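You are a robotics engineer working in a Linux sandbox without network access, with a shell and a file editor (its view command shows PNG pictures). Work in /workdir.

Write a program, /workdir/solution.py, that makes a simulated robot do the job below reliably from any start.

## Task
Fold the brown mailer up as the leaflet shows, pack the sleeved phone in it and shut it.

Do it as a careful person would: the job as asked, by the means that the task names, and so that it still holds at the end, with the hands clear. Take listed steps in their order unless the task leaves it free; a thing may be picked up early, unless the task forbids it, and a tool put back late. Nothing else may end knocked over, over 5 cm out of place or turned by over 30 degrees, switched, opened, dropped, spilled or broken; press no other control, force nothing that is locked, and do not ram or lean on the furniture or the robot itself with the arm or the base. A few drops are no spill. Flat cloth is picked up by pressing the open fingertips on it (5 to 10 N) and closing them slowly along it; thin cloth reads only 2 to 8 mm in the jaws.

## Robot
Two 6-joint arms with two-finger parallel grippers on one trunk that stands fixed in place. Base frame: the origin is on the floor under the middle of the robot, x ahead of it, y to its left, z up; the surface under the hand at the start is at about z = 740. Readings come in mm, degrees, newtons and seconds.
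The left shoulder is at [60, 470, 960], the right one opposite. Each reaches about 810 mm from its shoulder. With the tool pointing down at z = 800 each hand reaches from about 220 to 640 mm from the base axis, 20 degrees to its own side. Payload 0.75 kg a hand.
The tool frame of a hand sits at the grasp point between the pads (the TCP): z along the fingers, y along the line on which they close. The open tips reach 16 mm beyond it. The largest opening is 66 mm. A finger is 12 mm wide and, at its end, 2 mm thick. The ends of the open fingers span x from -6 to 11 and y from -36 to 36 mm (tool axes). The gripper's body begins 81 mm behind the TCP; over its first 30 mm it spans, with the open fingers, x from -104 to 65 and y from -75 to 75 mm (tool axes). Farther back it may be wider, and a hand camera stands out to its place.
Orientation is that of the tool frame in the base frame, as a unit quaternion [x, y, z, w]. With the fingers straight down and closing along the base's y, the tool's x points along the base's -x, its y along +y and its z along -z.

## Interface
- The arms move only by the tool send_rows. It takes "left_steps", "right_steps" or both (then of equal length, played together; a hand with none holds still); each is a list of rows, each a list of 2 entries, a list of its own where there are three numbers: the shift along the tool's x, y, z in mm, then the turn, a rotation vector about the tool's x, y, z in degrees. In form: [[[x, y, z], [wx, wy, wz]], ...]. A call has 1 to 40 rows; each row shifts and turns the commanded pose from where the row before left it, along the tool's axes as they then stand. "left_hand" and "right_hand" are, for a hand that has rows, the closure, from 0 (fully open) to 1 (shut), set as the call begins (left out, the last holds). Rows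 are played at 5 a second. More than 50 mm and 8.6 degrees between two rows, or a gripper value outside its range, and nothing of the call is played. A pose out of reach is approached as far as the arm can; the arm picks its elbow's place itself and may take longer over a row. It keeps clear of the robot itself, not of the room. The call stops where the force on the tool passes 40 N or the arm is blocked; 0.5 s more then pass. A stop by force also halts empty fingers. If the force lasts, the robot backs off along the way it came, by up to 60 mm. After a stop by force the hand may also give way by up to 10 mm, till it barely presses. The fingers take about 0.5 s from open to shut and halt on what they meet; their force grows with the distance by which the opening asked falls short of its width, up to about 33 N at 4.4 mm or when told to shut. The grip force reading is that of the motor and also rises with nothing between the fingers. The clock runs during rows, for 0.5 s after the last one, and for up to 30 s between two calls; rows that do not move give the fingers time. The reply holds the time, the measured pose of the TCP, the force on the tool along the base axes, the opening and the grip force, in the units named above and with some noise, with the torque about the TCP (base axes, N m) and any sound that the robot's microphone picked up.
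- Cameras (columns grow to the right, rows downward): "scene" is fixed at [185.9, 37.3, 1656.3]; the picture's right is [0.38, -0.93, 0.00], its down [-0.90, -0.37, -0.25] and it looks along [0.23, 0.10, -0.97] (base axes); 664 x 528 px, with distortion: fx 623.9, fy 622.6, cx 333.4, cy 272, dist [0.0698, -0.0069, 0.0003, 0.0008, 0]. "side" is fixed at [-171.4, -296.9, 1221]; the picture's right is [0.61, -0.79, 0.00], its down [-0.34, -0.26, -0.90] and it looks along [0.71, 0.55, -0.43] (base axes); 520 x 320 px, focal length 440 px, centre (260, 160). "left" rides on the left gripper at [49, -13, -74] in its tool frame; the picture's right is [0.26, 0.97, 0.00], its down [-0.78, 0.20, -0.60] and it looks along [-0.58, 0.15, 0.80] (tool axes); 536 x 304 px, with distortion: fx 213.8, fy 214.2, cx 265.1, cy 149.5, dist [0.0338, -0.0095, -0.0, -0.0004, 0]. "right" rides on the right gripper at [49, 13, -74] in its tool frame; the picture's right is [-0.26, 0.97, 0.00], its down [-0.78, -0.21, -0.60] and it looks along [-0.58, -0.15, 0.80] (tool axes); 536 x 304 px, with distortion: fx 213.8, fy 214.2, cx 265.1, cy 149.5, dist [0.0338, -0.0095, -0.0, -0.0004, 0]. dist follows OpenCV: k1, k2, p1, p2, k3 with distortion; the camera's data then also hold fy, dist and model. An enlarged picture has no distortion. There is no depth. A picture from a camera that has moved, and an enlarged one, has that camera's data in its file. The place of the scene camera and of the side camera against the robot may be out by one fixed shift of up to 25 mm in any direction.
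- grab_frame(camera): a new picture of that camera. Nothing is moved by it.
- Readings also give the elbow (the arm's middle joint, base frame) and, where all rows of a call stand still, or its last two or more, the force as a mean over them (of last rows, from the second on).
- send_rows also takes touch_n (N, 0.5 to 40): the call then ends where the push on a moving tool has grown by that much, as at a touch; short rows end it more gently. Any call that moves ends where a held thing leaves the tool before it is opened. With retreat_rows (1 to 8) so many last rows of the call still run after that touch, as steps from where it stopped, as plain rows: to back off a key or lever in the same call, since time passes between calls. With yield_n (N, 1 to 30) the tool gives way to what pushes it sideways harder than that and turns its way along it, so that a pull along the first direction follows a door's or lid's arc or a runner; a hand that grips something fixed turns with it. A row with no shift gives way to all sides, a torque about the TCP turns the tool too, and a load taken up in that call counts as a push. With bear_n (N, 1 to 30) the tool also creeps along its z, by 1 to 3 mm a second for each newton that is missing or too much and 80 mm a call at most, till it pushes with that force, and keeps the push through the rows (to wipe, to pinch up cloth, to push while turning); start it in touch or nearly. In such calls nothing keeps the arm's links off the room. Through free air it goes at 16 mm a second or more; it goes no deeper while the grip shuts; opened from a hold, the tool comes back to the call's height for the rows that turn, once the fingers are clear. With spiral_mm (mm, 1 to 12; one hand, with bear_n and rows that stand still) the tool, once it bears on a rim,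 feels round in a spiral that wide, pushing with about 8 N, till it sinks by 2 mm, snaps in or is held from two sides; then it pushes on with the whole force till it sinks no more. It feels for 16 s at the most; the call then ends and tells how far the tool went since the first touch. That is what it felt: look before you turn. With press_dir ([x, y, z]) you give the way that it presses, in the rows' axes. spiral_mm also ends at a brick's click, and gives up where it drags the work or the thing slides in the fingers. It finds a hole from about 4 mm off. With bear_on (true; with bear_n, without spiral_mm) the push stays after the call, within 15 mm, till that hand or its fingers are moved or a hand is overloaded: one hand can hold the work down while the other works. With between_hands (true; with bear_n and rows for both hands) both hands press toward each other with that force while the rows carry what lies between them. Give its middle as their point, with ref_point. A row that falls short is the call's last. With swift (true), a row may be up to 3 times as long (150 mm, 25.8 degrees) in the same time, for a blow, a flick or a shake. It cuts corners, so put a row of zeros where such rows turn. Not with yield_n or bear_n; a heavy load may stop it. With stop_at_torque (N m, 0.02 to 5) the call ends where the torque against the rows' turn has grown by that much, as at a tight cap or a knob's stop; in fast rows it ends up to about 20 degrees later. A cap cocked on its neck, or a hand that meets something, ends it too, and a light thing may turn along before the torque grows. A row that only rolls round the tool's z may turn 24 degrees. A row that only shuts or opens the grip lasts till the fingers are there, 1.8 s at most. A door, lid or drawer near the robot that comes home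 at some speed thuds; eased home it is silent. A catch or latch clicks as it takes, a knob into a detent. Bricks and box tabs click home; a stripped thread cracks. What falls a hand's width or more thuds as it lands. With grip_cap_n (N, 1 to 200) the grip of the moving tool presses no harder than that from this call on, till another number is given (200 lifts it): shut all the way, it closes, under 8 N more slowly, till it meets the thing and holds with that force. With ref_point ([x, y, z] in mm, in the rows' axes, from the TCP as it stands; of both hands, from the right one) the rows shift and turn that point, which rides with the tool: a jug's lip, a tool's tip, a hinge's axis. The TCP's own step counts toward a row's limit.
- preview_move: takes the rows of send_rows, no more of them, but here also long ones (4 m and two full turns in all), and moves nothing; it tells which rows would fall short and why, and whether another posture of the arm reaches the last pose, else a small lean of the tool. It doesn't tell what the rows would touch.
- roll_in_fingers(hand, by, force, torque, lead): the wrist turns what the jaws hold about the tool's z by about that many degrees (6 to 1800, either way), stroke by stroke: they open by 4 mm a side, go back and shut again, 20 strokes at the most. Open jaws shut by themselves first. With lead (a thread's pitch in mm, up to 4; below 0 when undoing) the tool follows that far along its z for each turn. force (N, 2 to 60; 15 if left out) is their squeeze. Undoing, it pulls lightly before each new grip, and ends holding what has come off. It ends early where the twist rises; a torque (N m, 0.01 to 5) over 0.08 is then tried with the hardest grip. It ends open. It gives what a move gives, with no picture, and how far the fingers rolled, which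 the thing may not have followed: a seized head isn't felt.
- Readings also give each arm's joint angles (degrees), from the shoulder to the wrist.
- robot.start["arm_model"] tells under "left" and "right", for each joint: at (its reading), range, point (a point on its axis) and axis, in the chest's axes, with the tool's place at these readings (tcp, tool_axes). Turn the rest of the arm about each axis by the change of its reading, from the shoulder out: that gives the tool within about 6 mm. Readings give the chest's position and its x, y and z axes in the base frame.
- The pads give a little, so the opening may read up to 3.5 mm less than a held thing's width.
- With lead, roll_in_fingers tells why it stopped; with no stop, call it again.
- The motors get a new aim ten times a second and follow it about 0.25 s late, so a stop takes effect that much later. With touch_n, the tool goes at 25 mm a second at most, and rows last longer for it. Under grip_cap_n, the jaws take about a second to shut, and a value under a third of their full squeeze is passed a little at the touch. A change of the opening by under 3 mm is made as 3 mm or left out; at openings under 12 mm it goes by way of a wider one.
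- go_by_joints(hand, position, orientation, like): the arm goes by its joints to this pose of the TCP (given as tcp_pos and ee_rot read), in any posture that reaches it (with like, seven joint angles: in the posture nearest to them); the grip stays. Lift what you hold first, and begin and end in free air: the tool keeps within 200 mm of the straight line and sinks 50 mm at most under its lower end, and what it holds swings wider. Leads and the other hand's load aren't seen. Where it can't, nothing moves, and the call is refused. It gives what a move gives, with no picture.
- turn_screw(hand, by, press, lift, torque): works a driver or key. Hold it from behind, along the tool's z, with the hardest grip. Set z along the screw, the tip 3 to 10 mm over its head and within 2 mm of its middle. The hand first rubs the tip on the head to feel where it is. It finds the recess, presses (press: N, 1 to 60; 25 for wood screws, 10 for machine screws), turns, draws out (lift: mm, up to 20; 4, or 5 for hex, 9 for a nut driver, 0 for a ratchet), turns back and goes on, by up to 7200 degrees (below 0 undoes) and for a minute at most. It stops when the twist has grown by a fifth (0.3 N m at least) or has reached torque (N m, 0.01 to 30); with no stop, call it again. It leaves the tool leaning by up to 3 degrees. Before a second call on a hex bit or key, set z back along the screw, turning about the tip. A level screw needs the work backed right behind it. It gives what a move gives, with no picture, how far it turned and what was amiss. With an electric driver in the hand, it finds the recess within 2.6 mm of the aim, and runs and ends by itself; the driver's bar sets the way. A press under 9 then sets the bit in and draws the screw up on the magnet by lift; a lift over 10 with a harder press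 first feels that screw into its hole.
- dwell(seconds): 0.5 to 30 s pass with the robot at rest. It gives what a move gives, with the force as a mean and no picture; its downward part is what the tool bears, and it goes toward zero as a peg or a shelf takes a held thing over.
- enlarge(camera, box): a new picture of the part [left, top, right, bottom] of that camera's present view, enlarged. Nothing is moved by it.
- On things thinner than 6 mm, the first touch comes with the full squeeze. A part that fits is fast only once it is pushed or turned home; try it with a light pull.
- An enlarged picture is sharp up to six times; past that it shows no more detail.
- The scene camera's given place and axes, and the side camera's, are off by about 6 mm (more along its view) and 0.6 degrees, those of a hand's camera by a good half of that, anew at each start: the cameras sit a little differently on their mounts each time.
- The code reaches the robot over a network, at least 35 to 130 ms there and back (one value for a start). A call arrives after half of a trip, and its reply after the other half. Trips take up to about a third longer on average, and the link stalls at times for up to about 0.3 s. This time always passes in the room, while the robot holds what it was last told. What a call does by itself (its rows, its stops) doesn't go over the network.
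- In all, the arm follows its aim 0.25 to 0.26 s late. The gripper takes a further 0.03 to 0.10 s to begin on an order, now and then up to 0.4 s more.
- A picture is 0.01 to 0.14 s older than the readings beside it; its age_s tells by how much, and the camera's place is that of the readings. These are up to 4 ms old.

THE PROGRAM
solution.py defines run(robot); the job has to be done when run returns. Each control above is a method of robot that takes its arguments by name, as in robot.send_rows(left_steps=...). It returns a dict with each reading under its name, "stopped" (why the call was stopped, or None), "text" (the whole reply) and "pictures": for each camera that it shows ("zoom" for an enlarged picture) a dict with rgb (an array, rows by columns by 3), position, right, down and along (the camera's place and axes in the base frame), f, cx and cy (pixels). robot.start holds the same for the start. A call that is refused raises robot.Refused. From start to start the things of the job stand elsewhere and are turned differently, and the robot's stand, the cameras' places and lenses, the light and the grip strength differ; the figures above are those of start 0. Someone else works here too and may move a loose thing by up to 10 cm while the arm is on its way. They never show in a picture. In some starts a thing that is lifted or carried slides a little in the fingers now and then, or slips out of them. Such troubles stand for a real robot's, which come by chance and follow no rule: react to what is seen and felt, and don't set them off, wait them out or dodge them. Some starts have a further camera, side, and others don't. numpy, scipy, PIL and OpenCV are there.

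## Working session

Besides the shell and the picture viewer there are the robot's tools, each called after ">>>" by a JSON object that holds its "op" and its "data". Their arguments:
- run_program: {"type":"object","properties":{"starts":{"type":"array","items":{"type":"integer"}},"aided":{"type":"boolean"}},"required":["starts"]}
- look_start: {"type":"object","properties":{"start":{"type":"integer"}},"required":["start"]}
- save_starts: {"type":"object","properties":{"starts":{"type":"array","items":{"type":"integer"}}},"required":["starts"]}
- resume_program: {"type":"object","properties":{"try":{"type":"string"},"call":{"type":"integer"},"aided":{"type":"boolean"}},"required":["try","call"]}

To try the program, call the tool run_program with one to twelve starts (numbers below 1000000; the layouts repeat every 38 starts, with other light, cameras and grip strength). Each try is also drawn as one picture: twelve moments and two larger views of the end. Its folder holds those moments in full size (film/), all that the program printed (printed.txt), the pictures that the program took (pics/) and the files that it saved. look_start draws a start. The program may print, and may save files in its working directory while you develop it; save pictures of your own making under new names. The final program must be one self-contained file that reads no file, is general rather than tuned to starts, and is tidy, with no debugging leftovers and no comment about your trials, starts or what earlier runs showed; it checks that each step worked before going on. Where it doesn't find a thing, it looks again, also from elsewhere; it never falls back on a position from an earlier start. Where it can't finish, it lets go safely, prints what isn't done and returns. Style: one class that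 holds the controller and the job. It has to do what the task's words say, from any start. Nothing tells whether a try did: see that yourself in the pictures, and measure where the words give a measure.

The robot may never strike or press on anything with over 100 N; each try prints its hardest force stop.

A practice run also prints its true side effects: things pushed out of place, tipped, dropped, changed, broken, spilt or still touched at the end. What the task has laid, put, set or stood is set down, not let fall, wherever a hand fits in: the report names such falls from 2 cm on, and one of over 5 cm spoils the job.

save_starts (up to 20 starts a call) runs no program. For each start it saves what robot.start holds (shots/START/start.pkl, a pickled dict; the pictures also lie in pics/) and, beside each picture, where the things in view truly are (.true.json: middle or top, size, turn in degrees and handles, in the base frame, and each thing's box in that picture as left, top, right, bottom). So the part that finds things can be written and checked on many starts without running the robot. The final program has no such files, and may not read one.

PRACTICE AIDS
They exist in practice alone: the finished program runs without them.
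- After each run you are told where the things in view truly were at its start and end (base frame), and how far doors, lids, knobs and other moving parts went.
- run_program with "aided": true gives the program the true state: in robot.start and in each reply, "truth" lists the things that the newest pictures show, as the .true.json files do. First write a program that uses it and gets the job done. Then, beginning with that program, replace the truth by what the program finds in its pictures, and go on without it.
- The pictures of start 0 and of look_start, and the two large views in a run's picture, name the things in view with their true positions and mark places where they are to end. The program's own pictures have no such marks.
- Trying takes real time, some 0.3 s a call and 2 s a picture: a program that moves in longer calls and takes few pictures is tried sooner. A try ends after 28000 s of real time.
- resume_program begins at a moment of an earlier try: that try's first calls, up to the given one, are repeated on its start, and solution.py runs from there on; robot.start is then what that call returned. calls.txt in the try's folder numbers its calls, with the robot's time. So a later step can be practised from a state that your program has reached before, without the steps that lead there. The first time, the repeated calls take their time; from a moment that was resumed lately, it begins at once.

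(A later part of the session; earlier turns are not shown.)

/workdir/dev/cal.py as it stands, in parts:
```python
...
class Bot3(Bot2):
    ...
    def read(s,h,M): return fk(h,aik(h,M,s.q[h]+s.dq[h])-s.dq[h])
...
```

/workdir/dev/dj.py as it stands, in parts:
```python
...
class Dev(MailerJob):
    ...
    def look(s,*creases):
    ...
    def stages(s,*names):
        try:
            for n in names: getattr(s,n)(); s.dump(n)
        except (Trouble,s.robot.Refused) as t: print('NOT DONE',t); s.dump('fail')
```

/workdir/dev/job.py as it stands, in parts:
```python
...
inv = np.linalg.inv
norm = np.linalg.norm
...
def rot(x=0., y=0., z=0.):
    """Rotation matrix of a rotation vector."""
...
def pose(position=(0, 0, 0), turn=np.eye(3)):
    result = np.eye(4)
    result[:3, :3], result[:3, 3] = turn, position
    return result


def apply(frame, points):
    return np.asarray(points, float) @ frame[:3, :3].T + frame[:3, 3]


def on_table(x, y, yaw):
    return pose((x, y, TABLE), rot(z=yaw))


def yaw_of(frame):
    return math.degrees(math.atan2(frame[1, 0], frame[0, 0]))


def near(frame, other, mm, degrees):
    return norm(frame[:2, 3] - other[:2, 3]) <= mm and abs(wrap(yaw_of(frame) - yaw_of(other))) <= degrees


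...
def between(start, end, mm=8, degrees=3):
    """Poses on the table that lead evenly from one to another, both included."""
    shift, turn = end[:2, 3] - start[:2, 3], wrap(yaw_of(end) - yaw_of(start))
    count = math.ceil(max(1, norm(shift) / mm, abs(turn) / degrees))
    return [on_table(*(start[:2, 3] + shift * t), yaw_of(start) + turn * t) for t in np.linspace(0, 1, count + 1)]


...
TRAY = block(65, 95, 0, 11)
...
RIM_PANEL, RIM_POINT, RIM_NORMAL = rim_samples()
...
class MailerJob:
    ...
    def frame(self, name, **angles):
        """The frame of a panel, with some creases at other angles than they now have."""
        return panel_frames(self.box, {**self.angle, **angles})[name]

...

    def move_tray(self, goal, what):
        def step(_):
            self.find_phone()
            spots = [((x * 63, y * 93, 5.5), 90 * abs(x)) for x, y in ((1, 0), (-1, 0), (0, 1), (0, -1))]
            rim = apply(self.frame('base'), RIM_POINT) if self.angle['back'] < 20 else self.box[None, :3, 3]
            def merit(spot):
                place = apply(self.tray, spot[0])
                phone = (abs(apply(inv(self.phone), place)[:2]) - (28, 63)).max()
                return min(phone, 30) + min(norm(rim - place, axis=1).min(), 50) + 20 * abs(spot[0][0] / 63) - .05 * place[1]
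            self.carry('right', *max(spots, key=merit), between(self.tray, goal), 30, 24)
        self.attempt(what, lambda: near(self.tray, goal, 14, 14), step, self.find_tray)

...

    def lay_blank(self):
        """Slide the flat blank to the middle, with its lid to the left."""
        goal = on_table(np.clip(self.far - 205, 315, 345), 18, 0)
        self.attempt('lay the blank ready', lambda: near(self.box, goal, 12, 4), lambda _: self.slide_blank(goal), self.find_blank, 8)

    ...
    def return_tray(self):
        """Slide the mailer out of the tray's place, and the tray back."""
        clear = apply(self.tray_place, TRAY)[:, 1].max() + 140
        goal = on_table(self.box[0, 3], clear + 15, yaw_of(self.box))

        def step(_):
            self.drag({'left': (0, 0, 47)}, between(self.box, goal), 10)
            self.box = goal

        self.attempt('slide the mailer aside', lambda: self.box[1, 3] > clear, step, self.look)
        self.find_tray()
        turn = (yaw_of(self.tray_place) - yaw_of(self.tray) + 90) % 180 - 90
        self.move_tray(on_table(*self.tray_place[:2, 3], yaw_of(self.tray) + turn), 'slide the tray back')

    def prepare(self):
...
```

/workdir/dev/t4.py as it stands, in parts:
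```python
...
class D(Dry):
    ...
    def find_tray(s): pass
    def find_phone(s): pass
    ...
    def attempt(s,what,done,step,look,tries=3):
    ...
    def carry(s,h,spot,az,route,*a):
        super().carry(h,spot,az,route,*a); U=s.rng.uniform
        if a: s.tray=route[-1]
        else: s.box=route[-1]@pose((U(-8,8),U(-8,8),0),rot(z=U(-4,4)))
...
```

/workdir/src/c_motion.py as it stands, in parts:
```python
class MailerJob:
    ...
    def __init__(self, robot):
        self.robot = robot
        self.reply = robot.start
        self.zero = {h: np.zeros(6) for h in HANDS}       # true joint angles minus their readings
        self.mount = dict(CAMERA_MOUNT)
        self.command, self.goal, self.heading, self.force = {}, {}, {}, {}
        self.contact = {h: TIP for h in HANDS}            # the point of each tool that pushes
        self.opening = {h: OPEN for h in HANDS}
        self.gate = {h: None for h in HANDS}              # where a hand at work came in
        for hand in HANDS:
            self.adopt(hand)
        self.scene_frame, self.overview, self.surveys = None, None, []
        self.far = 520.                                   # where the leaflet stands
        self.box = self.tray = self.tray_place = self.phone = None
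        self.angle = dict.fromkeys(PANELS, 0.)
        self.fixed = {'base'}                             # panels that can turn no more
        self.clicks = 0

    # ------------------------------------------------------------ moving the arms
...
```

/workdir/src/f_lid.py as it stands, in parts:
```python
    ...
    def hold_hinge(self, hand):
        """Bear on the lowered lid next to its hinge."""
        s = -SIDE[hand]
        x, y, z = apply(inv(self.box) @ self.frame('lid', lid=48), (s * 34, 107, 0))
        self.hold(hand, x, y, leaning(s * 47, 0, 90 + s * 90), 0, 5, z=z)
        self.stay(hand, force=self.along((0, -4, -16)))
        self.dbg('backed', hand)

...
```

>>> {"op": "run_program", "data": {"starts": [42], "aided": true}}

```text
start 42: the program ran to its end; ended at 1964 s after 975 calls; force stops 0; side effects: rb tray was pushed out of place; picture: runs/082_start42/film.png
truly, at the start (base frame, mm): brown mailer middle [408.0, 108.0, 741.0], turned 33.0 degrees; sleeved phone middle [437.0, -149.0, 756.0], turned -139.0 degrees; brown mailer inside top [405.0, 111.0, 743.0], turned 33.0 degrees; brown mailer back wall middle [366.0, 172.0, 741.0], turned to -0.0 degrees (shut 90.0, open 0.0); brown mailer left back ear middle [272.0, 109.0, 741.0], turned to 0.0 degrees (shut 90.0, open 0.0); brown mailer left lid wing middle [242.0, 183.0, 741.0], turned to 0.0 degrees (shut 90.0, open 0.0); brown mailer lid middle [325.0, 234.0, 741.0], turned to -0.0 degrees (shut 90.0, open 0.0); brown mailer left outer wall middle [311.0, 44.0, 741.0], turned to 0.0 degrees (shut 90.0, open 0.0); brown mailer left wall top middle [289.0, 30.0, 741.0], turned to 0.0 degrees (shut 90.0, open 0.0); brown mailer left inner wall middle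 [268.0, 16.0, 741.0], turned to 0.0 degrees (shut 90.0, open 0.0); brown mailer left front ear middle [354.0, -17.0, 741.0], turned to -0.0 degrees (shut 90.0, open 0.0); brown mailer tuck flap middle [286.0, 294.0, 741.0], turned to -0.0 degrees (shut 90.0, open 0.0); brown mailer front wall middle [449.0, 44.0, 741.0], turned to 0.0 degrees (shut 90.0, open 0.0); brown mailer right back ear middle [461.0, 232.0, 741.0], turned to 0.0 degrees (shut 90.0, open 0.0); brown mailer right lid wing middle [406.0, 290.0, 741.0], turned to 0.0 degrees (shut 90.0, open 0.0); brown mailer right outer wall middle [505.0, 171.0, 741.0], turned to 0.0 degrees (shut 90.0, open 0.0)
truly, at the end (base frame, mm): brown mailer middle [348.0, 123.0, 741.0], turned -87.0 degrees; sleeved phone middle [355.0, 124.0, 755.0], turned 3.0 degrees; brown mailer inside top [352.0, 124.0, 743.0], turned -87.0 degrees; brown mailer left wall top middle [342.0, 214.0, 787.0], turned to 86.2 degrees (shut 90.0, open 0.0); brown mailer left front ear middle [311.0, 212.0, 763.0], turned to 89.4 degrees (shut 90.0, open 0.0); brown mailer left outer wall middle [342.0, 217.0, 764.0], turned to 89.4 degrees (shut 90.0, open 0.0); brown mailer left lid wing middle [342.0, 205.0, 768.0], turned to 90.6 degrees (shut 90.0, open 0.0); brown mailer left inner wall middle [342.0, 210.0, 765.0], turned to 92.9 degrees (shut 90.0, open 0.0); brown mailer left back ear middle [372.0, 215.0, 762.0], turned to 89.5 degrees (shut 90.0, open 0.0); blue parts tray middle [404.0, -329.0, 745.0], turned -137.0 degrees; brown mailer front wall middle [293.0, 120.0, 764.0], turned to 89.4 degrees (shut 90.0, open 0.0); brown mailer tuck flap middle [296.0, 120.0, 763.0], turned to 87.9 degrees (shut 90.0, open 0.0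); brown mailer lid middle [348.0, 124.0, 784.0], turned to 91.5 degrees (shut 90.0, open 0.0); brown mailer back wall middle [401.0, 127.0, 764.0], turned to 91.0 degrees (shut 90.0, open 0.0); brown mailer right wall top middle [353.0, 33.0, 786.0], turned to 91.5 degrees (shut 90.0, open 0.0); brown mailer right lid wing middle [352.0, 42.0, 768.0], turned to 93.0 degrees (shut 90.0, open 0.0)
truly, parts that move: brown mailer back wall turns from 90 (shut) to 0 (open) degrees: -0 at the start, -0 to 147.5 on the way, 91 at the end; brown mailer left back ear turns from 90 (shut) to 0 (open) degrees: 0 at the start, -27.4 to 145 on the way, 89.5 at the end; brown mailer left lid wing turns from 90 (shut) to 0 (open) degrees: 0 at the start, 0 to 160.6 on the way, 90.6 at the end; brown mailer lid turns from 90 (shut) to 0 (open) degrees: -0 at the start, -3.6 to 91.5 on the way, 91.5 at the end; brown mailer left outer wall turns from 90 (shut) to 0 (open) degrees: 0 at the start, -0.2 to 90.6 on the way, 89.4 at the end; brown mailer left wall top turns from 90 (shut) to 0 (open) degrees: 0 at the start, -0.6 to 98.6 on the way, 86.2 at the end; brown mailer left inner wall turns from 90 (shut) to 0 (open) degrees: 0 at the start, 0 to 110.1 on the way, 92.9 at the end; brown mailer left front ear turns from 90 (shut) to 0 (open) degrees: -0 at the start, -29.2 to 153 on the way, 89.4 at the end
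 Louter 51/51 Ltop 54/54 Linner 25/24
STEP latch the left side wall 0
HEARD click, click
LOOK19 0.99 [349.   2.] -89.6 e[-0.3 -0.7] -0.1 Louter 89/89 Ltop 129/86 Linner 48/93 Lbe 84/89
DUMP fold_sides 700
phone [ 398. -336.] 42.0 0.72
STEP pack the phone 0
STEP move the mailer 0
LOOK20 0.97 [363.  -6.] -89.8 e[-0.3 -0.3] 0.0 
phone [ 398. -336.] 42.0 0.71
PHONE [ 399. -333.] 42 (array([ 401.9, -333.8]), 43.0)
LOOK21 0.98 [361.  -6.] -89.9 e[-0.5 -0.2] -0.1 
phone [362.   0.] 6.0 0.68
DUMP pack_phone 748
STEP bend the left wing 0
LOOK22 0.98 [357.  -6.] -89.7 e[ 0.  -0.2] 0.1 tuck 12 Lwing 94/91
STEP bend the right wing 0
LOOK23 0.98 [353.  -7.] -89.9 e[ 0.2 -0.4] -0.1 Rwing 88/93
STEP bend the tuck flap 0
LOOK24 0.98 [355.  -5.] -88.8 e[-0.1  0. ] -0.2 tuck 58
STEP lower the lid 0
LOOK25 0.98 [356.  -5.] -89.0 e[-0.2  0.5] -0.1 lid 37 Rwing 87/93
STEP shut the lid 0
backed pt [-34.9  47.7  44.8] err [-1.7 -1.  -9.4] w 0.0 g 22.9 F [ 0.6  5.7 12.7] oF [-0.  -2.1  0.5] {'back': 91.7, 'lid': 39.9, 'Lwing': 90.6, 'Lbe': 89.5, 'Ltop': 86.2, 'Linner': 92.9, 'Louter': 89.4, 'Lfe': 89.4, 'tuck': 60.5, 'front': 89.7, 'Rwing': 93.1, 'Rbe': 89.5, 'Rtop': 91.6} [349.0, -2.0, 741.0] -87.0 0
LOOK26 0.98 [349.  -4.] -87.6 e[-1.5  0.2] -0.3 lid 38/40 Rwing 87/93
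STOP stopped in row 3 (right hand): the held thing left the tool; the comma
LOOK27 0.99 [348.  -5.] -87.4 e[-0.5 -0.1] -0.2 lid 91 tuck 84 Rwing 87/93
DUMP shut_lid 890
STEP slide the mailer aside 0
LOOK28 1.00 [349. 121.] -87.1 e[-0.5  0.7] -0.1 Rwing 87/93
tray [ 398. -330.] 42.0 0.87
STEP slide the tray back 0
phone [ 644. -432.] 114.0 0.14
phone [ 500. -180.] 114.0 0.14
phone [ 602. -486.] 60.0 0.17
phone [ 590. -330.] 60.0 0.17
slide the tray back: the phone was not found
tray [ 398. -330.] 42.0 0.87
STEP slide the tray back 1
phone [ 578. -462.] 114.0 0.14
phone [ 512. -174.] 114.0 0.14
phone [ 608. -492.] 60.0 0.17
phone [ 476. -264.] 60.0 0.17
slide the tray back: the phone was not found
tray [ 398. -330.] 42.0 0.86
STEP slide the tray back 2
phone [ 722. -396.] 114.0 0.14
phone [ 512. -174.] 114.0 0.13
phone [ 608. -492.] 60.0 0.18
phone [ 602. -336.] 60.0 0.17
slide the tray back: the phone was not found
tray [ 398. -330.] 42.0 0.86
STEP slide the tray back 3
phone [ 578. -462.] 114.0 0.14
phone [ 518. -174.] 114.0 0.13
phone [ 614. -492.] 60.0 0.17
phone [ 596. -330.] 60.0 0.17
slide the tray back: the phone was not found
tray [ 398. -330.] 42.0 0.86
NOT DONE could not slide the tray back
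DUMP fail 975
```

```bash
cd /workdir; head -62 runs/082*/printed.txt | cut -c1-220
```

```text
adjust 0.35 [ -0.3   0.3  -0.3   2.1  -1.2  -5.6  -0.9  -1.7  -4.3  -0.2  -0.    0.1  -1.    0.2  -0.2   0.5   2.    0.5  -3.3  -0.3  -2.5  -0.2   0.3   0.3 -20.2  -2.3  -0.5]
GAUGE [ 1.1 -4.4] -0.62
tray [ 434. -150.] 42.0 0.82
STEP slide the tray aside 0
phone [ 434. -150.] 42.0 0.75
tray [ 398. -330.] 42.0 0.81
STEP lay the blank ready 0
STEP lay the blank ready 1
adjust 0.38 [ -0.3   0.1   0.    2.1  -1.2  -5.6  -0.8  -1.9  -4.1  -0.2  -0.    0.1  -0.9   0.1  -0.1   0.6   1.9   0.5  -3.7  -0.3  -1.9  -0.2   0.3   0.3 -20.6  -1.3  -0.4  -0.9   0.1   0.1]
GAUGE [-0.2 -3.4] -0.47
DUMP prepare 163
STEP lift the front wall 0
STOP stopped in row 3 (right hand): the held thing left the tool; the comma
LOOK1 1.00 [347.  20.] 0.4 e[-0.3  0.3] -0.3 front 14/15
STEP lift the tuck flap 0
LOOK2 1.00 [346.  13.] -0.2 e[-0.1  0.2] -0.2 tuck 18/18
STEP raise the front wall 0
LOOK3 0.96 [347.  12.] 0.0 e[ 0.  -0.4] -0.3 front 88/88 Lfe -15/-14 Rfe -15
STEP lift the back wall 0
LOOK4 0.95 [348.  12.] 0.1 e[ 0.5 -1.8] -0.1 back 46/46
STEP raise the back wall 0
STEP move the mailer 0
LOOK5 0.96 [318.  70.] -89.6 e[0.1 1.3] 0.0 front 86/88
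LOOK6 0.97 [312.  70.] -87.6 e[ 0.7 -0.3] -0.2 back 89 Lbe -12/-12 Rbe -12
DUMP raise_walls 336
STEP fold the right back ear 0
STEP move the mailer 0
LOOK7 0.97 [366.  17.] -89.6 e[ 0.  -0.1] -0.3 
LOOK8 0.97 [368.  16.] -89.3 e[ 0.1 -0.3] -0.1 back 82 Rbe 89/88
STEP fold the right front ear 0
LOOK9 0.97 [368.  15.] -89.2 e[ 0.1 -0.3] -0.1 front 81 Rfe 84/85
STEP fold the left back ear 0
LOOK10 0.97 [370.  16.] -89.4 e[-0. -0.] -0.1 Lbe 83/84
STEP fold the left front ear 0
LOOK11 0.98 [373.  19.] -89.5 e[ 0.2 -0.1] -0.2 Lfe 90/90
DUMP fold_ears 467
STEP lift the right side flap 0
STEP move the mailer 0
LOOK12 0.99 [345.  40.] -89.9 e[0.4 0.2] -0.1 front 86
STOP stopped in row 3 (right hand): the held thing left the tool; the comma
LOOK13 0.99 [344.  43.] -89.8 e[ 0.4 -0. ] -0.1 Router 0 Rtop -11/-1 Rinner 26/16
STEP raise the right side wall 0
LOOK14 0.97 [344.  42.] -90.1 e[ 0.  -0.5] -0.1 back 86 Router 51/50 Rtop 38/54 Rinner 44/24
STEP latch the right side wall 0
HEARD click, click
LOOK15 0.97 [344.  40.] -90.0 e[ 0.4 -0.3] 0.2 back 89 Router 91 Rtop 99/92 Rinner 60
STEP lift the left side flap 0
STEP move the mailer 0
LOOK16 0.99 [349.   2.] -89.4 e[-0.4 -0.6] 0.1 
LOOK17 0.98 [350.  -1.] -89.6 e[ 0.1 -0.4] -0.1 Louter 0/-0 Ltop 3/-1 Linner 13/18
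STEP raise the left side wall 0
LOOK18 0.98 [350.   0.] -89.5 e[ 0.  -0.8] 0.0 Louter 51/51 Ltop 54/54 Linner 25/24
STEP latch the left side wall 0
HEARD click, click
LOOK19 0.99 [349.   2.] -89.6 e[-0.3 -0.7] -0.1 Louter 89/89 Ltop 129/86 Linner 48/93 Lbe 84/89
DUMP fold_sides 700
phone [ 398. -336.] 42.0 0.72
STEP pack the phone 0
STEP move the mailer 0
LOOK20 0.97 [363.  -6.] -89.8 e[-0.3 -0.3] 0.0 
phone [ 398. -336.] 42.0 0.71
PHONE [ 399. -333.] 42 (array([ 401.9, -333.8]), 43.0)
```

View /workdir/runs/082_start42/film.png

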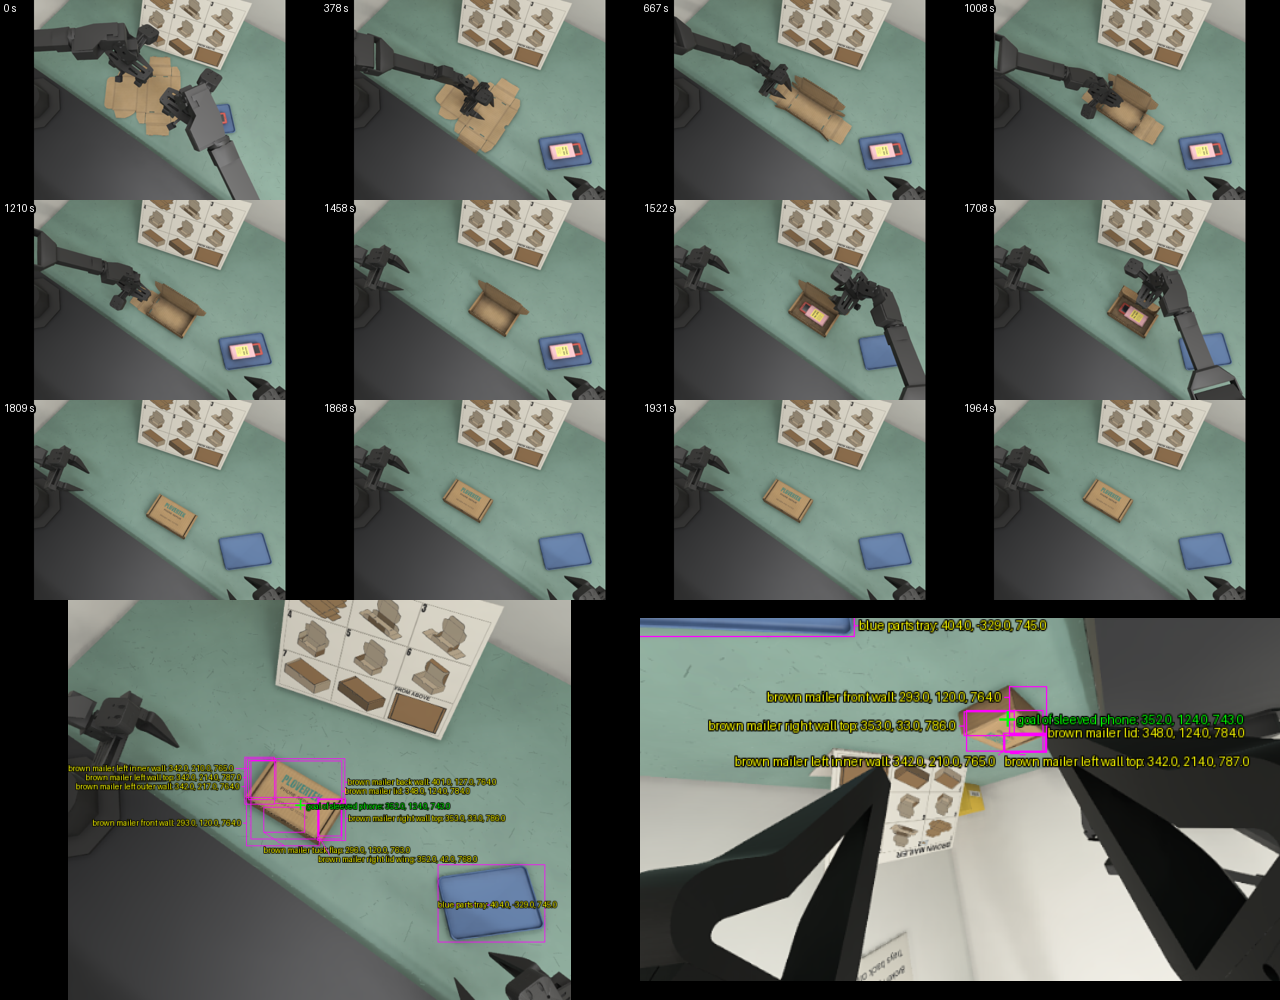

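```bash
cd /workdir
python3 - <<'E'
def sub(p,*pairs):
    t=open(p).read()
    for a,b in pairs:
        assert a in t,(p,a)
        t=t.replace(a,b)
    open(p,'w').write(t)
open('/workdir/dev/ed.py','w').write('''def sub(p,*pairs):
    p='/workdir/'+p; t=open(p).read()
    for a,b in pairs:
        assert a in t,(p,a)
        t=t.replace(a,b)
    open(p,'w').write(t)
def cut(p,start,end,new):
    p='/workdir/'+p; t=open(p).read(); a=t.index(start); b=t.index(end,a) if end else len(t)
    open(p,'w').write(t[:a]+new+t[b:])
''')
import sys; sys.path.insert(0,'dev'); from ed import *
cut('src/g_job.py',"    def move_tray","    def lay_blank",'''    def carry_tray(self, goal, avoid):
        """Slide the tray by a side of its rim that is well away from some points."""
        def merit(grip):
            spot = apply(self.tray, grip[0])
            return min(norm(avoid[:, :2] - spot[:2], axis=1).min(), 40) + grip[1] / 6 - .05 * spot[1]

        grips = [((x * 63, y * 93, 5.5), 90 * abs(x)) for x, y in ((1, 0), (-1, 0), (0, 1), (0, -1))]
        self.carry('right', *max(grips, key=merit), between(self.tray, goal), 30, 24)

    def park_tray(self):
        """Slide the tray aside, out of the way of the flaps."""
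        def goal():
            width = apply(self.tray, TRAY)[:, 1].max() - self.tray[1, 3]
            return on_table(np.clip(self.tray[0, 3], 360, 400), min(self.tray[1, 3], -222 - width), yaw_of(self.tray))

        def step(_):
            self.find_phone()
            if not self.tray_moved:
                self.tray_place = self.tray
            edge = [(x, y, 0) for x in (-28, 0, 28) for y in np.linspace(-63, 63, 9)]
            self.carry_tray(goal(), np.vstack([apply(self.phone, edge), apply(self.box, RIM_POINT)]))
            self.tray_moved = True

        self.find_tray()
        self.tray_place = self.tray
        self.attempt('slide the tray aside', lambda: near(self.tray, goal(), 14, 14), step, self.find_tray)

''')
sub('src/g_job.py',("""        turn = (yaw_of(self.tray_place) - yaw_of(self.tray) + 90) % 180 - 90
        self.move_tray(on_table(*self.tray_place[:2, 3], yaw_of(self.tray) + turn), 'slide the tray back')
""","""        home = lambda: self.tray_place @ pose(turn=rot(z=180 * round((yaw_of(self.tray) - yaw_of(self.tray_place)) / 180)))
        self.attempt('slide the tray back', lambda: near(self.tray, home(), 14, 14),
                     lambda _: self.carry_tray(home(), self.box[None, :3, 3]), self.find_tray)
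"""))
sub('src/c_motion.py',("        self.clicks = 0\n","        self.clicks, self.tray_moved = 0, False\n"))
sub('src/f_lid.py',("""        x, y, z = apply(inv(self.box) @ self.frame('lid', lid=48), (s * 34, 107, 0))
""","""        lid = max(48, self.angle['lid'])
        x, y, z = apply(inv(self.box) @ self.frame('lid', lid=lid), (s * 34, np.interp(self.angle['lid'], (40, 53), (107, 103.5)), 0))
"""))
open('dev/dj.py','a').write('''    ALL=('prepare','raise_walls','fold_ears','fold_sides','pack_phone','shut_lid','return_tray')
    def main(s,first='prepare',tags=()):
        import sys,time
        s.quiet=2; s.tags=tags; t=time.time(); sys.stdout=open('out.txt','w',buffering=1)
        try: s.stages(*s.ALL[s.ALL.index(first):])
        finally:
            sys.stdout=sys.__stdout__; L=open('out.txt').read().split('\\n')
            print([l for l in L if l.startswith('NOT') or l.startswith('STEP') and l[-1]!='0'],round(time.time()-t))
''')
E
cat > solution.py <<'E'
import sys; sys.path.insert(0,'/workdir/dev')
from dj import *
def run(robot):
    Dev(robot).main(tags=('backed',))
E
cd dev; python3 t4.py 2 fast | tail -3; cat t3.py | head -30
```

```text
slide the mailer aside            t 0
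slide the tray back               t 0
1 pack the phone: the fingers missed the phone @step/pack [[724, 365, -5, -90]]
from dry import *
import json,time
def layout(i):
    s=pickle.load(open(f'/workdir/shots/{i}/start.pkl','rb')); T={}
    for f in glob.glob(f'/workdir/shots/{i}/pics/*.true.json'):
        for t in json.load(open(f))['things']: T[t['name']]=t
    B=fit_truth(T); p=s['pictures']['scene']; v=make_view(p,camera_frame(p))
    b,q=search([v],mailer_solids({}),('card',),on_table(380,100,0),300,np.arange(0,360,4),6); flat=dict.fromkeys(PANELS,0.)
    b2,*_=fit([v],b,flat,dict(box=(20,5),camera=(.1,.01)),(8,4,2,2)); v.frame=B@inv(b2)@v.frame; ph=T['sleeved phone']
    return B,on_table(*ph['centre'][:2],ph['yaw']),v
if __name__=='__main__':
  for i in map(int,sys.argv[1:]) if (sys:=__import__('sys')).argv[1:] else range(38):
    B,tr,v=layout(i); j=Dry(B); j.every=3; j.view=lambda n:v; j.dbg=lambda *a:0; j.note=lambda *a:0; j.find_leaflet(); o=f'{i} far {j.far} '
    j.find_blank=lambda:v; n={h:0 for h in HANDS}
    def loc(h): n[h]+=1; return [(h,0,0)]
    j.locate_camera=loc; j.adjust=lambda s:0; j.survey(); j.mark(o+str(list(n.values())))
    j.tray=j.phone=tr; j.find_tray=j.find_phone=lambda:0; carry=j.carry
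    def c2(h,spot,az,route,*a): carry(h,spot,az,route,*a); j.tray=route[-1]
    j.carry=c2; j.park_tray(); j.mark('  tray'); drag=j.drag; L=[]
    def d2(spots,route,*a): drag(spots,route,*a); j.box=route[-1]; L.append((len(spots),round(yaw_of(j.box)),round(min(apply(r,np.vstack(mailer_solids({})))[:,0].min() for r in route))))
    j.drag=d2; j.lay_blank(); j.mark(f'  {L}')
```

>>> {"op": "run_program", "data": {"starts": [43,44,45,46], "aided": true}}

```text
start 43: the program ran to its end; ended at 1176 s after 646 calls; force stops 5, the hardest at 58 N; side effects: rb tray was pushed out of place; picture: runs/083_start43/film.png
truly, at the start (base frame, mm): brown mailer middle [272.0, 241.0, 741.0], turned -84.0 degrees; sleeved phone middle [383.0, -57.0, 756.0], turned -80.0 degrees; brown mailer inside top [276.0, 241.0, 743.0], turned -84.0 degrees; brown mailer right inner wall middle [291.0, 74.0, 741.0], turned to 0.0 degrees (shut 90.0, open 0.0); brown mailer right wall top middle [288.0, 100.0, 741.0], turned to 0.0 degrees (shut 90.0, open 0.0); brown mailer right outer wall middle [285.0, 125.0, 741.0], turned to 0.0 degrees (shut 90.0, open 0.0); blue parts tray middle [383.0, -57.0, 745.0], turned -80.0 degrees; brown mailer right front ear middle [210.0, 120.0, 741.0], turned to -0.0 degrees (shut 90.0, open 0.0); brown mailer right back ear middle [360.0, 136.0, 741.0], turned to 0.0 degrees (shut 90.0, open 0.0); brown mailer left back ear middle [335.0, 361.0, 741.0], turned to 0.0 degrees (shut 90.0, open 0.0); brown mailer left lid wing middle [414.0, 355.0, 741.0], turned to 0.0 degrees (shut 90.0, open 0.0); brown mailer left wall top middle [257.0, 382.0, 741.0], turned to 0.0 degrees (shut 90.0, open 0.0); brown mailer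 left inner wall middle [254.0, 407.0, 741.0], turned to 0.0 degrees (shut 90.0, open 0.0); brown mailer left outer wall middle [260.0, 356.0, 741.0], turned to 0.0 degrees (shut 90.0, open 0.0); brown mailer right lid wing middle [436.0, 160.0, 741.0], turned to 0.0 degrees (shut 90.0, open 0.0); brown mailer lid middle [423.0, 257.0, 741.0], turned to -0.0 degrees (shut 90.0, open 0.0)
truly, at the end (base frame, mm): brown mailer middle [383.0, 16.0, 741.0], turned -92.0 degrees; sleeved phone middle [383.0, -303.0, 756.0], turned -79.0 degrees; brown mailer inside top [387.0, 16.0, 743.0], turned -92.0 degrees; blue parts tray middle [383.0, -303.0, 745.0], turned -79.0 degrees; brown mailer left front ear middle [333.0, 130.0, 763.0], turned to 3.5 degrees (shut 90.0, open 0.0); brown mailer left inner wall middle [388.0, 183.0, 742.0], turned to -0.0 degrees (shut 90.0, open 0.0); brown mailer left wall top middle [387.0, 158.0, 742.0], turned to 0.3 degrees (shut 90.0, open 0.0); brown mailer right inner wall middle [378.0, -151.0, 742.0], turned to -0.0 degrees (shut 90.0, open 0.0); brown mailer left outer wall middle [386.0, 132.0, 742.0], turned to 0.5 degrees (shut 90.0, open 0.0); brown mailer left lid wing middle [459.0, 111.0, 839.0], turned to 0.2 degrees (shut 90.0, open 0.0); brown mailer right wall top middle [379.0, -126.0, 742.0], turned to 0.4 degrees (shut 90.0, open 0.0); brown mailer right front ear middle [349.0, -75.0, 764.0], turned to 85.9 degrees (shut 90.0, open 0.0); brown mailer left back ear middle [421.0, 106.0, 767.0], turned to 85.8 degrees (shut 90.0, open 0.0); brown mailer right lid wing middle [453.0, -84.0, 839.0], turned to 0.2 degrees (shut 90.0, open 0.0); brown mailer right outer wall middle [380.0, -100.0, 741.0], turned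 to -0.0 degrees (shut 90.0, open 0.0); brown mailer right back ear middle [416.0, -77.0, 767.0], turned to 85.7 degrees (shut 90.0, open 0.0)
truly, parts that move: brown mailer right inner wall turns from 90 (shut) to 0 (open) degrees: 0 at the start, -0.2 to 0.2 on the way, -0 at the end; brown mailer right wall top turns from 90 (shut) to 0 (open) degrees: 0 at the start, -0.1 to 0.4 on the way, 0.4 at the end; brown mailer right outer wall turns from 90 (shut) to 0 (open) degrees: 0 at the start, -0.1 to 0.5 on the way, -0 at the end; brown mailer right front ear turns from 90 (shut) to 0 (open) degrees: -0 at the start, -31.4 to 146 on the way, 85.9 at the end; brown mailer right back ear turns from 90 (shut) to 0 (open) degrees: 0 at the start, -19.5 to 148.3 on the way, 85.7 at the end; brown mailer left back ear turns from 90 (shut) to 0 (open) degrees: 0 at the start, -19.5 to 151.3 on the way, 85.8 at the end; brown mailer left lid wing turns from 90 (shut) to 0 (open) degrees: 0 at the start, 0 to 0.2 on the way, 0.2 at the end; brown mailer left wall top turns from 90 (shut) to 0 (open) degrees: 0 at the start, 0 to 0.4 on the way, 0.3 at the end
['STEP lay the blank ready 1', 'STEP lay the blank ready 2', 'STEP lay the blank ready 3', 'STEP lay the blank ready 4', 'STEP lay the blank ready 5', 'STEP lift the tuck flap 1', 'STEP lift the tuck flap 2', 'STEP fold the left front ear 1', 'STEP fold the left front ear 2', 'STEP fold the left front ear 3', 'NOT DONE could not fold the left front ear'] 582

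start 44: the program ran to its end; ended at 1903 s after 949 calls; force stops 2, the hardest at 40 N; side effects: rb tray was pushed out of place; picture: runs/083_start44/film.png
truly, at the start (base frame, mm): brown mailer middle [427.0, 266.0, 741.0], turned -113.0 degrees; sleeved phone middle [364.0, -76.0, 756.0], turned -37.0 degrees; brown mailer inside top [431.0, 265.0, 743.0], turned -113.0 degrees; blue parts tray middle [364.0, -76.0, 745.0], turned -37.0 degrees; brown mailer left front ear middle [402.0, 400.0, 741.0], turned to -0.0 degrees (shut 90.0, open 0.0); brown mailer right inner wall middle [362.0, 112.0, 741.0], turned to 0.0 degrees (shut 90.0, open 0.0); brown mailer left outer wall middle [473.0, 373.0, 741.0], turned to 0.0 degrees (shut 90.0, open 0.0); brown mailer front wall middle [357.0, 296.0, 741.0], turned to 0.0 degrees (shut 90.0, open 0.0); brown mailer left wall top middle [483.0, 397.0, 741.0], turned to 0.0 degrees (shut 90.0, open 0.0); brown mailer left inner wall middle [493.0, 420.0, 741.0], turned to 0.0 degrees (shut 90.0, open 0.0); brown mailer right wall top middle [372.0, 136.0, 741.0], turned to 0.0 degrees (shut 90.0, open 0.0); brown mailer right back ear middle [452.0, 133.0, 741.0], turned to 0.0 degrees (shut 90.0, open 0.0); brown mailer right outer wall middle [382.0, 160.0, 741.0], turned to 0.0 degrees (shut 90.0, open 0.0); brown mailer left back ear middle [541.0, 341.0, 741.0], turned to 0.0 degrees (shut 90.0, open 0.0); brown mailer right front ear middle [314.0, 192.0, 741.0], turned to -0.0 degrees (shut 90.0, open 0.0); brown mailer right lid wing middle [530.0, 116.0, 741.0], turned to 0.0 degrees (shut 90.0, open 0.0)
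truly, at the end (base frame, mm): brown mailer middle [367.0, -10.0, 741.0], turned -83.0 degrees; sleeved phone middle [374.0, -7.0, 755.0], turned 6.0 degrees; brown mailer inside top [371.0, -9.0, 743.0], turned -83.0 degrees; blue parts tray middle [365.0, -338.0, 745.0], turned -37.0 degrees; brown mailer left lid wing middle [396.0, 77.0, 841.0], turned to 88.8 degrees (shut 90.0, open 0.0); brown mailer right front ear middle [347.0, -103.0, 763.0], turned to 89.4 degrees (shut 90.0, open 0.0); brown mailer right wall top middle [378.0, -100.0, 787.0], turned to 85.0 degrees (shut 90.0, open 0.0); brown mailer left wall top middle [356.0, 80.0, 787.0], turned to 86.6 degrees (shut 90.0, open 0.0); brown mailer right lid wing middle [416.0, -86.0, 841.0], turned to 93.3 degrees (shut 90.0, open 0.0); brown mailer left front ear middle [325.0, 76.0, 763.0], turned to 89.4 degrees (shut 90.0, open 0.0); brown mailer right outer wall middle [378.0, -103.0, 764.0], turned to 89.4 degrees (shut 90.0, open 0.0); brown mailer left outer wall middle [355.0, 83.0, 764.0], turned to 89.3 degrees (shut 90.0, open 0.0); brown mailer right inner wall middle [377.0, -96.0, 765.0], turned to 94.0 degrees (shut 90.0, open 0.0); brown mailer left inner wall middle [356.0, 76.0, 765.0], turned to 92.5 degrees (shut 90.0, open 0.0); brown mailer left back ear middle [386.0, 83.0, 763.0], turned to 89.4 degrees (shut 90.0, open 0.0); brown mailer right back ear middle [408.0, -96.0, 763.0], turned to 89.4 degrees (shut 90.0, open 0.0)
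truly, parts that move: brown mailer left front ear turns from 90 (shut) to 0 (open) degrees: -0 at the start, -30.2 to 149.9 on the way, 89.4 at the end; brown mailer right inner wall turns from 90 (shut) to 0 (open) degrees: 0 at the start, 0 to 110.1 on the way, 94 at the end; brown mailer left outer wall turns from 90 (shut) to 0 (open) degrees: 0 at the start, -0.3 to 90.6 on the way, 89.3 at the end; brown mailer front wall turns from 90 (shut) to 0 (open) degrees: 0 at the start, 0 to 147.1 on the way, 89.7 at the end; brown mailer left wall top turns from 90 (shut) to 0 (open) degrees: 0 at the start, -0.4 to 99 on the way, 86.6 at the end; brown mailer left inner wall turns from 90 (shut) to 0 (open) degrees: 0 at the start, 0 to 109.7 on the way, 92.5 at the end; brown mailer right wall top turns from 90 (shut) to 0 (open) degrees: 0 at the start, -0.5 to 97.7 on the way, 85 at the end; brown mailer right back ear turns from 90 (shut) to 0 (open) degrees: 0 at the start, -26.2 to 146.7 on the way, 89.4 at the end
['STEP lay the blank ready 1', 'STEP lay the blank ready 2', 'STEP fold the left front ear 1', 'STEP fold the left front ear 2', 'STEP bend the tuck flap 1', 'STEP bend the tuck flap 2', 'STEP bend the tuck flap 3', 'NOT DONE could not bend the tuck flap'] 981

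start 45: the program ran to its end; ended at 718 s after 439 calls; force stops 0; side effects: rb tray was pushed out of place; picture: runs/083_start45/film.png
truly, at the start (base frame, mm): brown mailer middle [423.0, 119.0, 741.0], turned -81.0 degrees; sleeved phone middle [518.0, -166.0, 756.0], turned -71.0 degrees; brown mailer inside top [427.0, 119.0, 743.0], turned -81.0 degrees; brown mailer left front ear middle [332.0, 219.0, 741.0], turned to -0.0 degrees (shut 90.0, open 0.0); brown mailer left outer wall middle [406.0, 234.0, 741.0], turned to 0.0 degrees (shut 90.0, open 0.0); brown mailer left wall top middle [402.0, 259.0, 741.0], turned to 0.0 degrees (shut 90.0, open 0.0); brown mailer left inner wall middle [399.0, 284.0, 741.0], turned to 0.0 degrees (shut 90.0, open 0.0); brown mailer front wall middle [348.0, 108.0, 741.0], turned to 0.0 degrees (shut 90.0, open 0.0); brown mailer left back ear middle [481.0, 242.0, 741.0], turned to 0.0 degrees (shut 90.0, open 0.0); brown mailer back wall middle [499.0, 130.0, 741.0], turned to -0.0 degrees (shut 90.0, open 0.0); brown mailer left lid wing middle [561.0, 238.0, 741.0], turned to 0.0 degrees (shut 90.0, open 0.0); brown mailer right front ear middle [366.0, -4.0, 741.0], turned to -0.0 degrees (shut 90.0, open 0.0); brown mailer right outer wall middle [441.0, 4.0, 741.0], turned to 0.0 degrees (shut 90.0, open 0.0); brown mailer lid middle [573.0, 141.0, 741.0], turned to -0.0 degrees (shut 90.0, open 0.0); brown mailer right back ear middle [515.0, 18.0, 741.0], turned to 0.0 degrees (shut 90.0, open 0.0); brown mailer right wall top middle [444.0, -21.0, 741.0], turned to 0.0 degrees (shut 90.0, open 0.0)
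truly, at the end (base frame, mm): brown mailer middle [347.0, 104.0, 741.0], turned 95.0 degrees; sleeved phone middle [393.0, -318.0, 756.0], turned -71.0 degrees; brown mailer inside top [343.0, 104.0, 743.0], turned 95.0 degrees; brown mailer right lid wing middle [284.0, 197.0, 835.0], turned to 0.3 degrees (shut 90.0, open 0.0); brown mailer right back ear middle [273.0, 211.0, 761.0], turned to -4.9 degrees (shut 90.0, open 0.0); brown mailer tuck flap middle [322.0, 102.0, 896.0], turned to 33.6 degrees (shut 90.0, open 0.0); brown mailer right inner wall middle [332.0, 271.0, 743.0], turned to 0.4 degrees (shut 90.0, open 0.0); brown mailer lid middle [292.0, 99.0, 834.0], turned to 38.3 degrees (shut 90.0, open 0.0); brown mailer right wall top middle [334.0, 245.0, 742.0], turned to 0.4 degrees (shut 90.0, open 0.0); brown mailer right outer wall middle [336.0, 220.0, 742.0], turned to 0.7 degrees (shut 90.0, open 0.0); brown mailer right front ear middle [400.0, 221.0, 762.0], turned to -22.2 degrees (shut 90.0, open 0.0); blue parts tray middle [393.0, -318.0, 745.0], turned -71.0 degrees; brown mailer back wall middle [285.0, 99.0, 763.0], turned to 68.9 degrees (shut 90.0, open 0.0); brown mailer front wall middle [402.0, 109.0, 764.0], turned to 86.7 degrees (shut 90.0, open 0.0); brown mailer left lid wing middle [301.0, 2.0, 835.0], turned to 0.0 degrees (shut 90.0, open 0.0); brown mailer left inner wall middle [361.0, -60.0, 762.0], turned to 0.8 degrees (shut 90.0, open 0.0)
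truly, parts that move: brown mailer left front ear turns from 90 (shut) to 0 (open) degrees: -0 at the start, -43.6 to 0.1 on the way, -22.8 at the end; brown mailer left outer wall turns from 90 (shut) to 0 (open) degrees: 0 at the start, -0.3 to 41.4 on the way, 15.6 at the end; brown mailer left wall top turns from 90 (shut) to 0 (open) degrees: 0 at the start, 0 to 11 on the way, 0.6 at the end; brown mailer left inner wall turns from 90 (shut) to 0 (open) degrees: 0 at the start, 0 to 0.8 on the way, 0.8 at the end; brown mailer front wall turns from 90 (shut) to 0 (open) degrees: 0 at the start, 0 to 150.2 on the way, 86.7 at the end; brown mailer left back ear turns from 90 (shut) to 0 (open) degrees: 0 at the start, -25.6 to 0.2 on the way, -6.8 at the end; brown mailer back wall turns from 90 (shut) to 0 (open) degrees: -0 at the start, -0.1 to 147 on the way, 68.9 at the end; brown mailer left lid wing turns from 90 (shut) to 0 (open) degrees: 0 at the start, 0 to 0.1 on the way, 0 at the end
['STEP lay the blank ready 1', 'STEP raise the back wall 1', 'STEP move the mailer 1', 'STEP move the mailer 2', 'STEP move the mailer 3', 'STEP fold the right back ear 1', 'STEP move the mailer 1', 'STEP move the mailer 2', 'STEP move the mailer 3', 'STEP fold the right back ear 2', 'STEP move the mailer 1', 'STEP move the mailer 2', 'STEP move the mailer 3', 'STEP fold the right back ear 3', 'STEP move the mailer 1', 'STEP move the mailer 2', 'STEP move the mailer 3', 'NOT DONE could not fold the right back ear'] 414

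start 46: the program ran to its end; ended at 191 s after 107 calls; force stops 0; side effects: none; picture: runs/083_start46/film.png
truly, at the start (base frame, mm): brown mailer middle [362.0, 251.0, 741.0], turned -60.0 degrees; sleeved phone middle [363.0, -79.0, 756.0], turned -118.0 degrees; brown mailer inside top [366.0, 253.0, 743.0], turned -60.0 degrees; brown mailer right front ear middle [353.0, 115.0, 741.0], turned to -0.0 degrees (shut 90.0, open 0.0); blue parts tray middle [363.0, -79.0, 745.0], turned -118.0 degrees; brown mailer right wall top middle [433.0, 128.0, 741.0], turned to 0.0 degrees (shut 90.0, open 0.0); brown mailer right inner wall middle [445.0, 106.0, 741.0], turned to 0.0 degrees (shut 90.0, open 0.0); brown mailer right outer wall middle [420.0, 150.0, 741.0], turned to 0.0 degrees (shut 90.0, open 0.0); brown mailer front wall middle [296.0, 213.0, 741.0], turned to 0.0 degrees (shut 90.0, open 0.0); brown mailer left lid wing middle [447.0, 412.0, 741.0], turned to 0.0 degrees (shut 90.0, open 0.0); brown mailer left back ear middle [372.0, 386.0, 741.0], turned to 0.0 degrees (shut 90.0, open 0.0); brown mailer right back ear middle [484.0, 190.0, 741.0], turned to 0.0 degrees (shut 90.0, open 0.0); brown mailer left wall top middle [292.0, 374.0, 741.0], turned to 0.0 degrees (shut 90.0, open 0.0); brown mailer left outer wall middle [305.0, 352.0, 741.0], turned to 0.0 degrees (shut 90.0, open 0.0); brown mailer left inner wall middle [280.0, 396.0, 741.0], turned to 0.0 degrees (shut 90.0, open 0.0); brown mailer lid middle [494.0, 326.0, 741.0], turned to -0.0 degrees (shut 90.0, open 0.0)
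truly, at the end (base frame, mm): brown mailer middle [362.0, 251.0, 741.0], turned -60.0 degrees; sleeved phone middle [365.0, -70.0, 756.0], turned -115.0 degrees; brown mailer inside top [366.0, 253.0, 743.0], turned -60.0 degrees; brown mailer left front ear middle [241.0, 312.0, 741.0], turned to -0.0 degrees (shut 90.0, open 0.0); brown mailer left outer wall middle [305.0, 352.0, 741.0], turned to 0.0 degrees (shut 90.0, open 0.0); brown mailer left wall top middle [292.0, 374.0, 741.0], turned to 0.0 degrees (shut 90.0, open 0.0); brown mailer left inner wall middle [280.0, 396.0, 741.0], turned to 0.0 degrees (shut 90.0, open 0.0); brown mailer front wall middle [296.0, 213.0, 741.0], turned to 0.0 degrees (shut 90.0, open 0.0); brown mailer left back ear middle [372.0, 386.0, 741.0], turned to 0.0 degrees (shut 90.0, open 0.0); brown mailer back wall middle [429.0, 289.0, 741.0], turned to -0.0 degrees (shut 90.0, open 0.0); brown mailer right front ear middle [353.0, 115.0, 741.0], turned to -0.0 degrees (shut 90.0, open 0.0); brown mailer left lid wing middle [447.0, 412.0, 741.0], turned to 0.0 degrees (shut 90.0, open 0.0); brown mailer right outer wall middle [420.0, 150.0, 741.0], turned to 0.0 degrees (shut 90.0, open 0.0); brown mailer lid middle [494.0, 326.0, 741.0], turned to -0.0 degrees (shut 90.0, open 0.0); brown mailer right wall top middle [433.0, 128.0, 741.0], turned to 0.0 degrees (shut 90.0, open 0.0); brown mailer right back ear middle [484.0, 190.0, 741.0], turned to 0.0 degrees (shut 90.0, open 0.0)
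truly, parts that move: brown mailer right front ear turns from 90 (shut) to 0 (open) degrees: -0 at the start, -0 to -0 on the way, -0 at the end; brown mailer right wall top turns from 90 (shut) to 0 (open) degrees: 0 at the start, 0 to 0 on the way, 0 at the end; brown mailer right inner wall turns from 90 (shut) to 0 (open) degrees: 0 at the start, 0 to 0 on the way, 0 at the end; brown mailer right outer wall turns from 90 (shut) to 0 (open) degrees: 0 at the start, 0 to 0 on the way, 0 at the end; brown mailer front wall turns from 90 (shut) to 0 (open) degrees: 0 at the start, 0 to 0 on the way, 0 at the end; brown mailer left lid wing turns from 90 (shut) to 0 (open) degrees: 0 at the start, 0 to 0 on the way, 0 at the end; brown mailer left back ear turns from 90 (shut) to 0 (open) degrees: 0 at the start, 0 to 0 on the way, 0 at the end; brown mailer right back ear turns from 90 (shut) to 0 (open) degrees: 0 at the start, 0 to 0 on the way, 0 at the end
['STEP slide the tray aside 1', 'STEP slide the tray aside 2', 'STEP slide the tray aside 3', 'NOT DONE could not slide the tray aside'] 87
```

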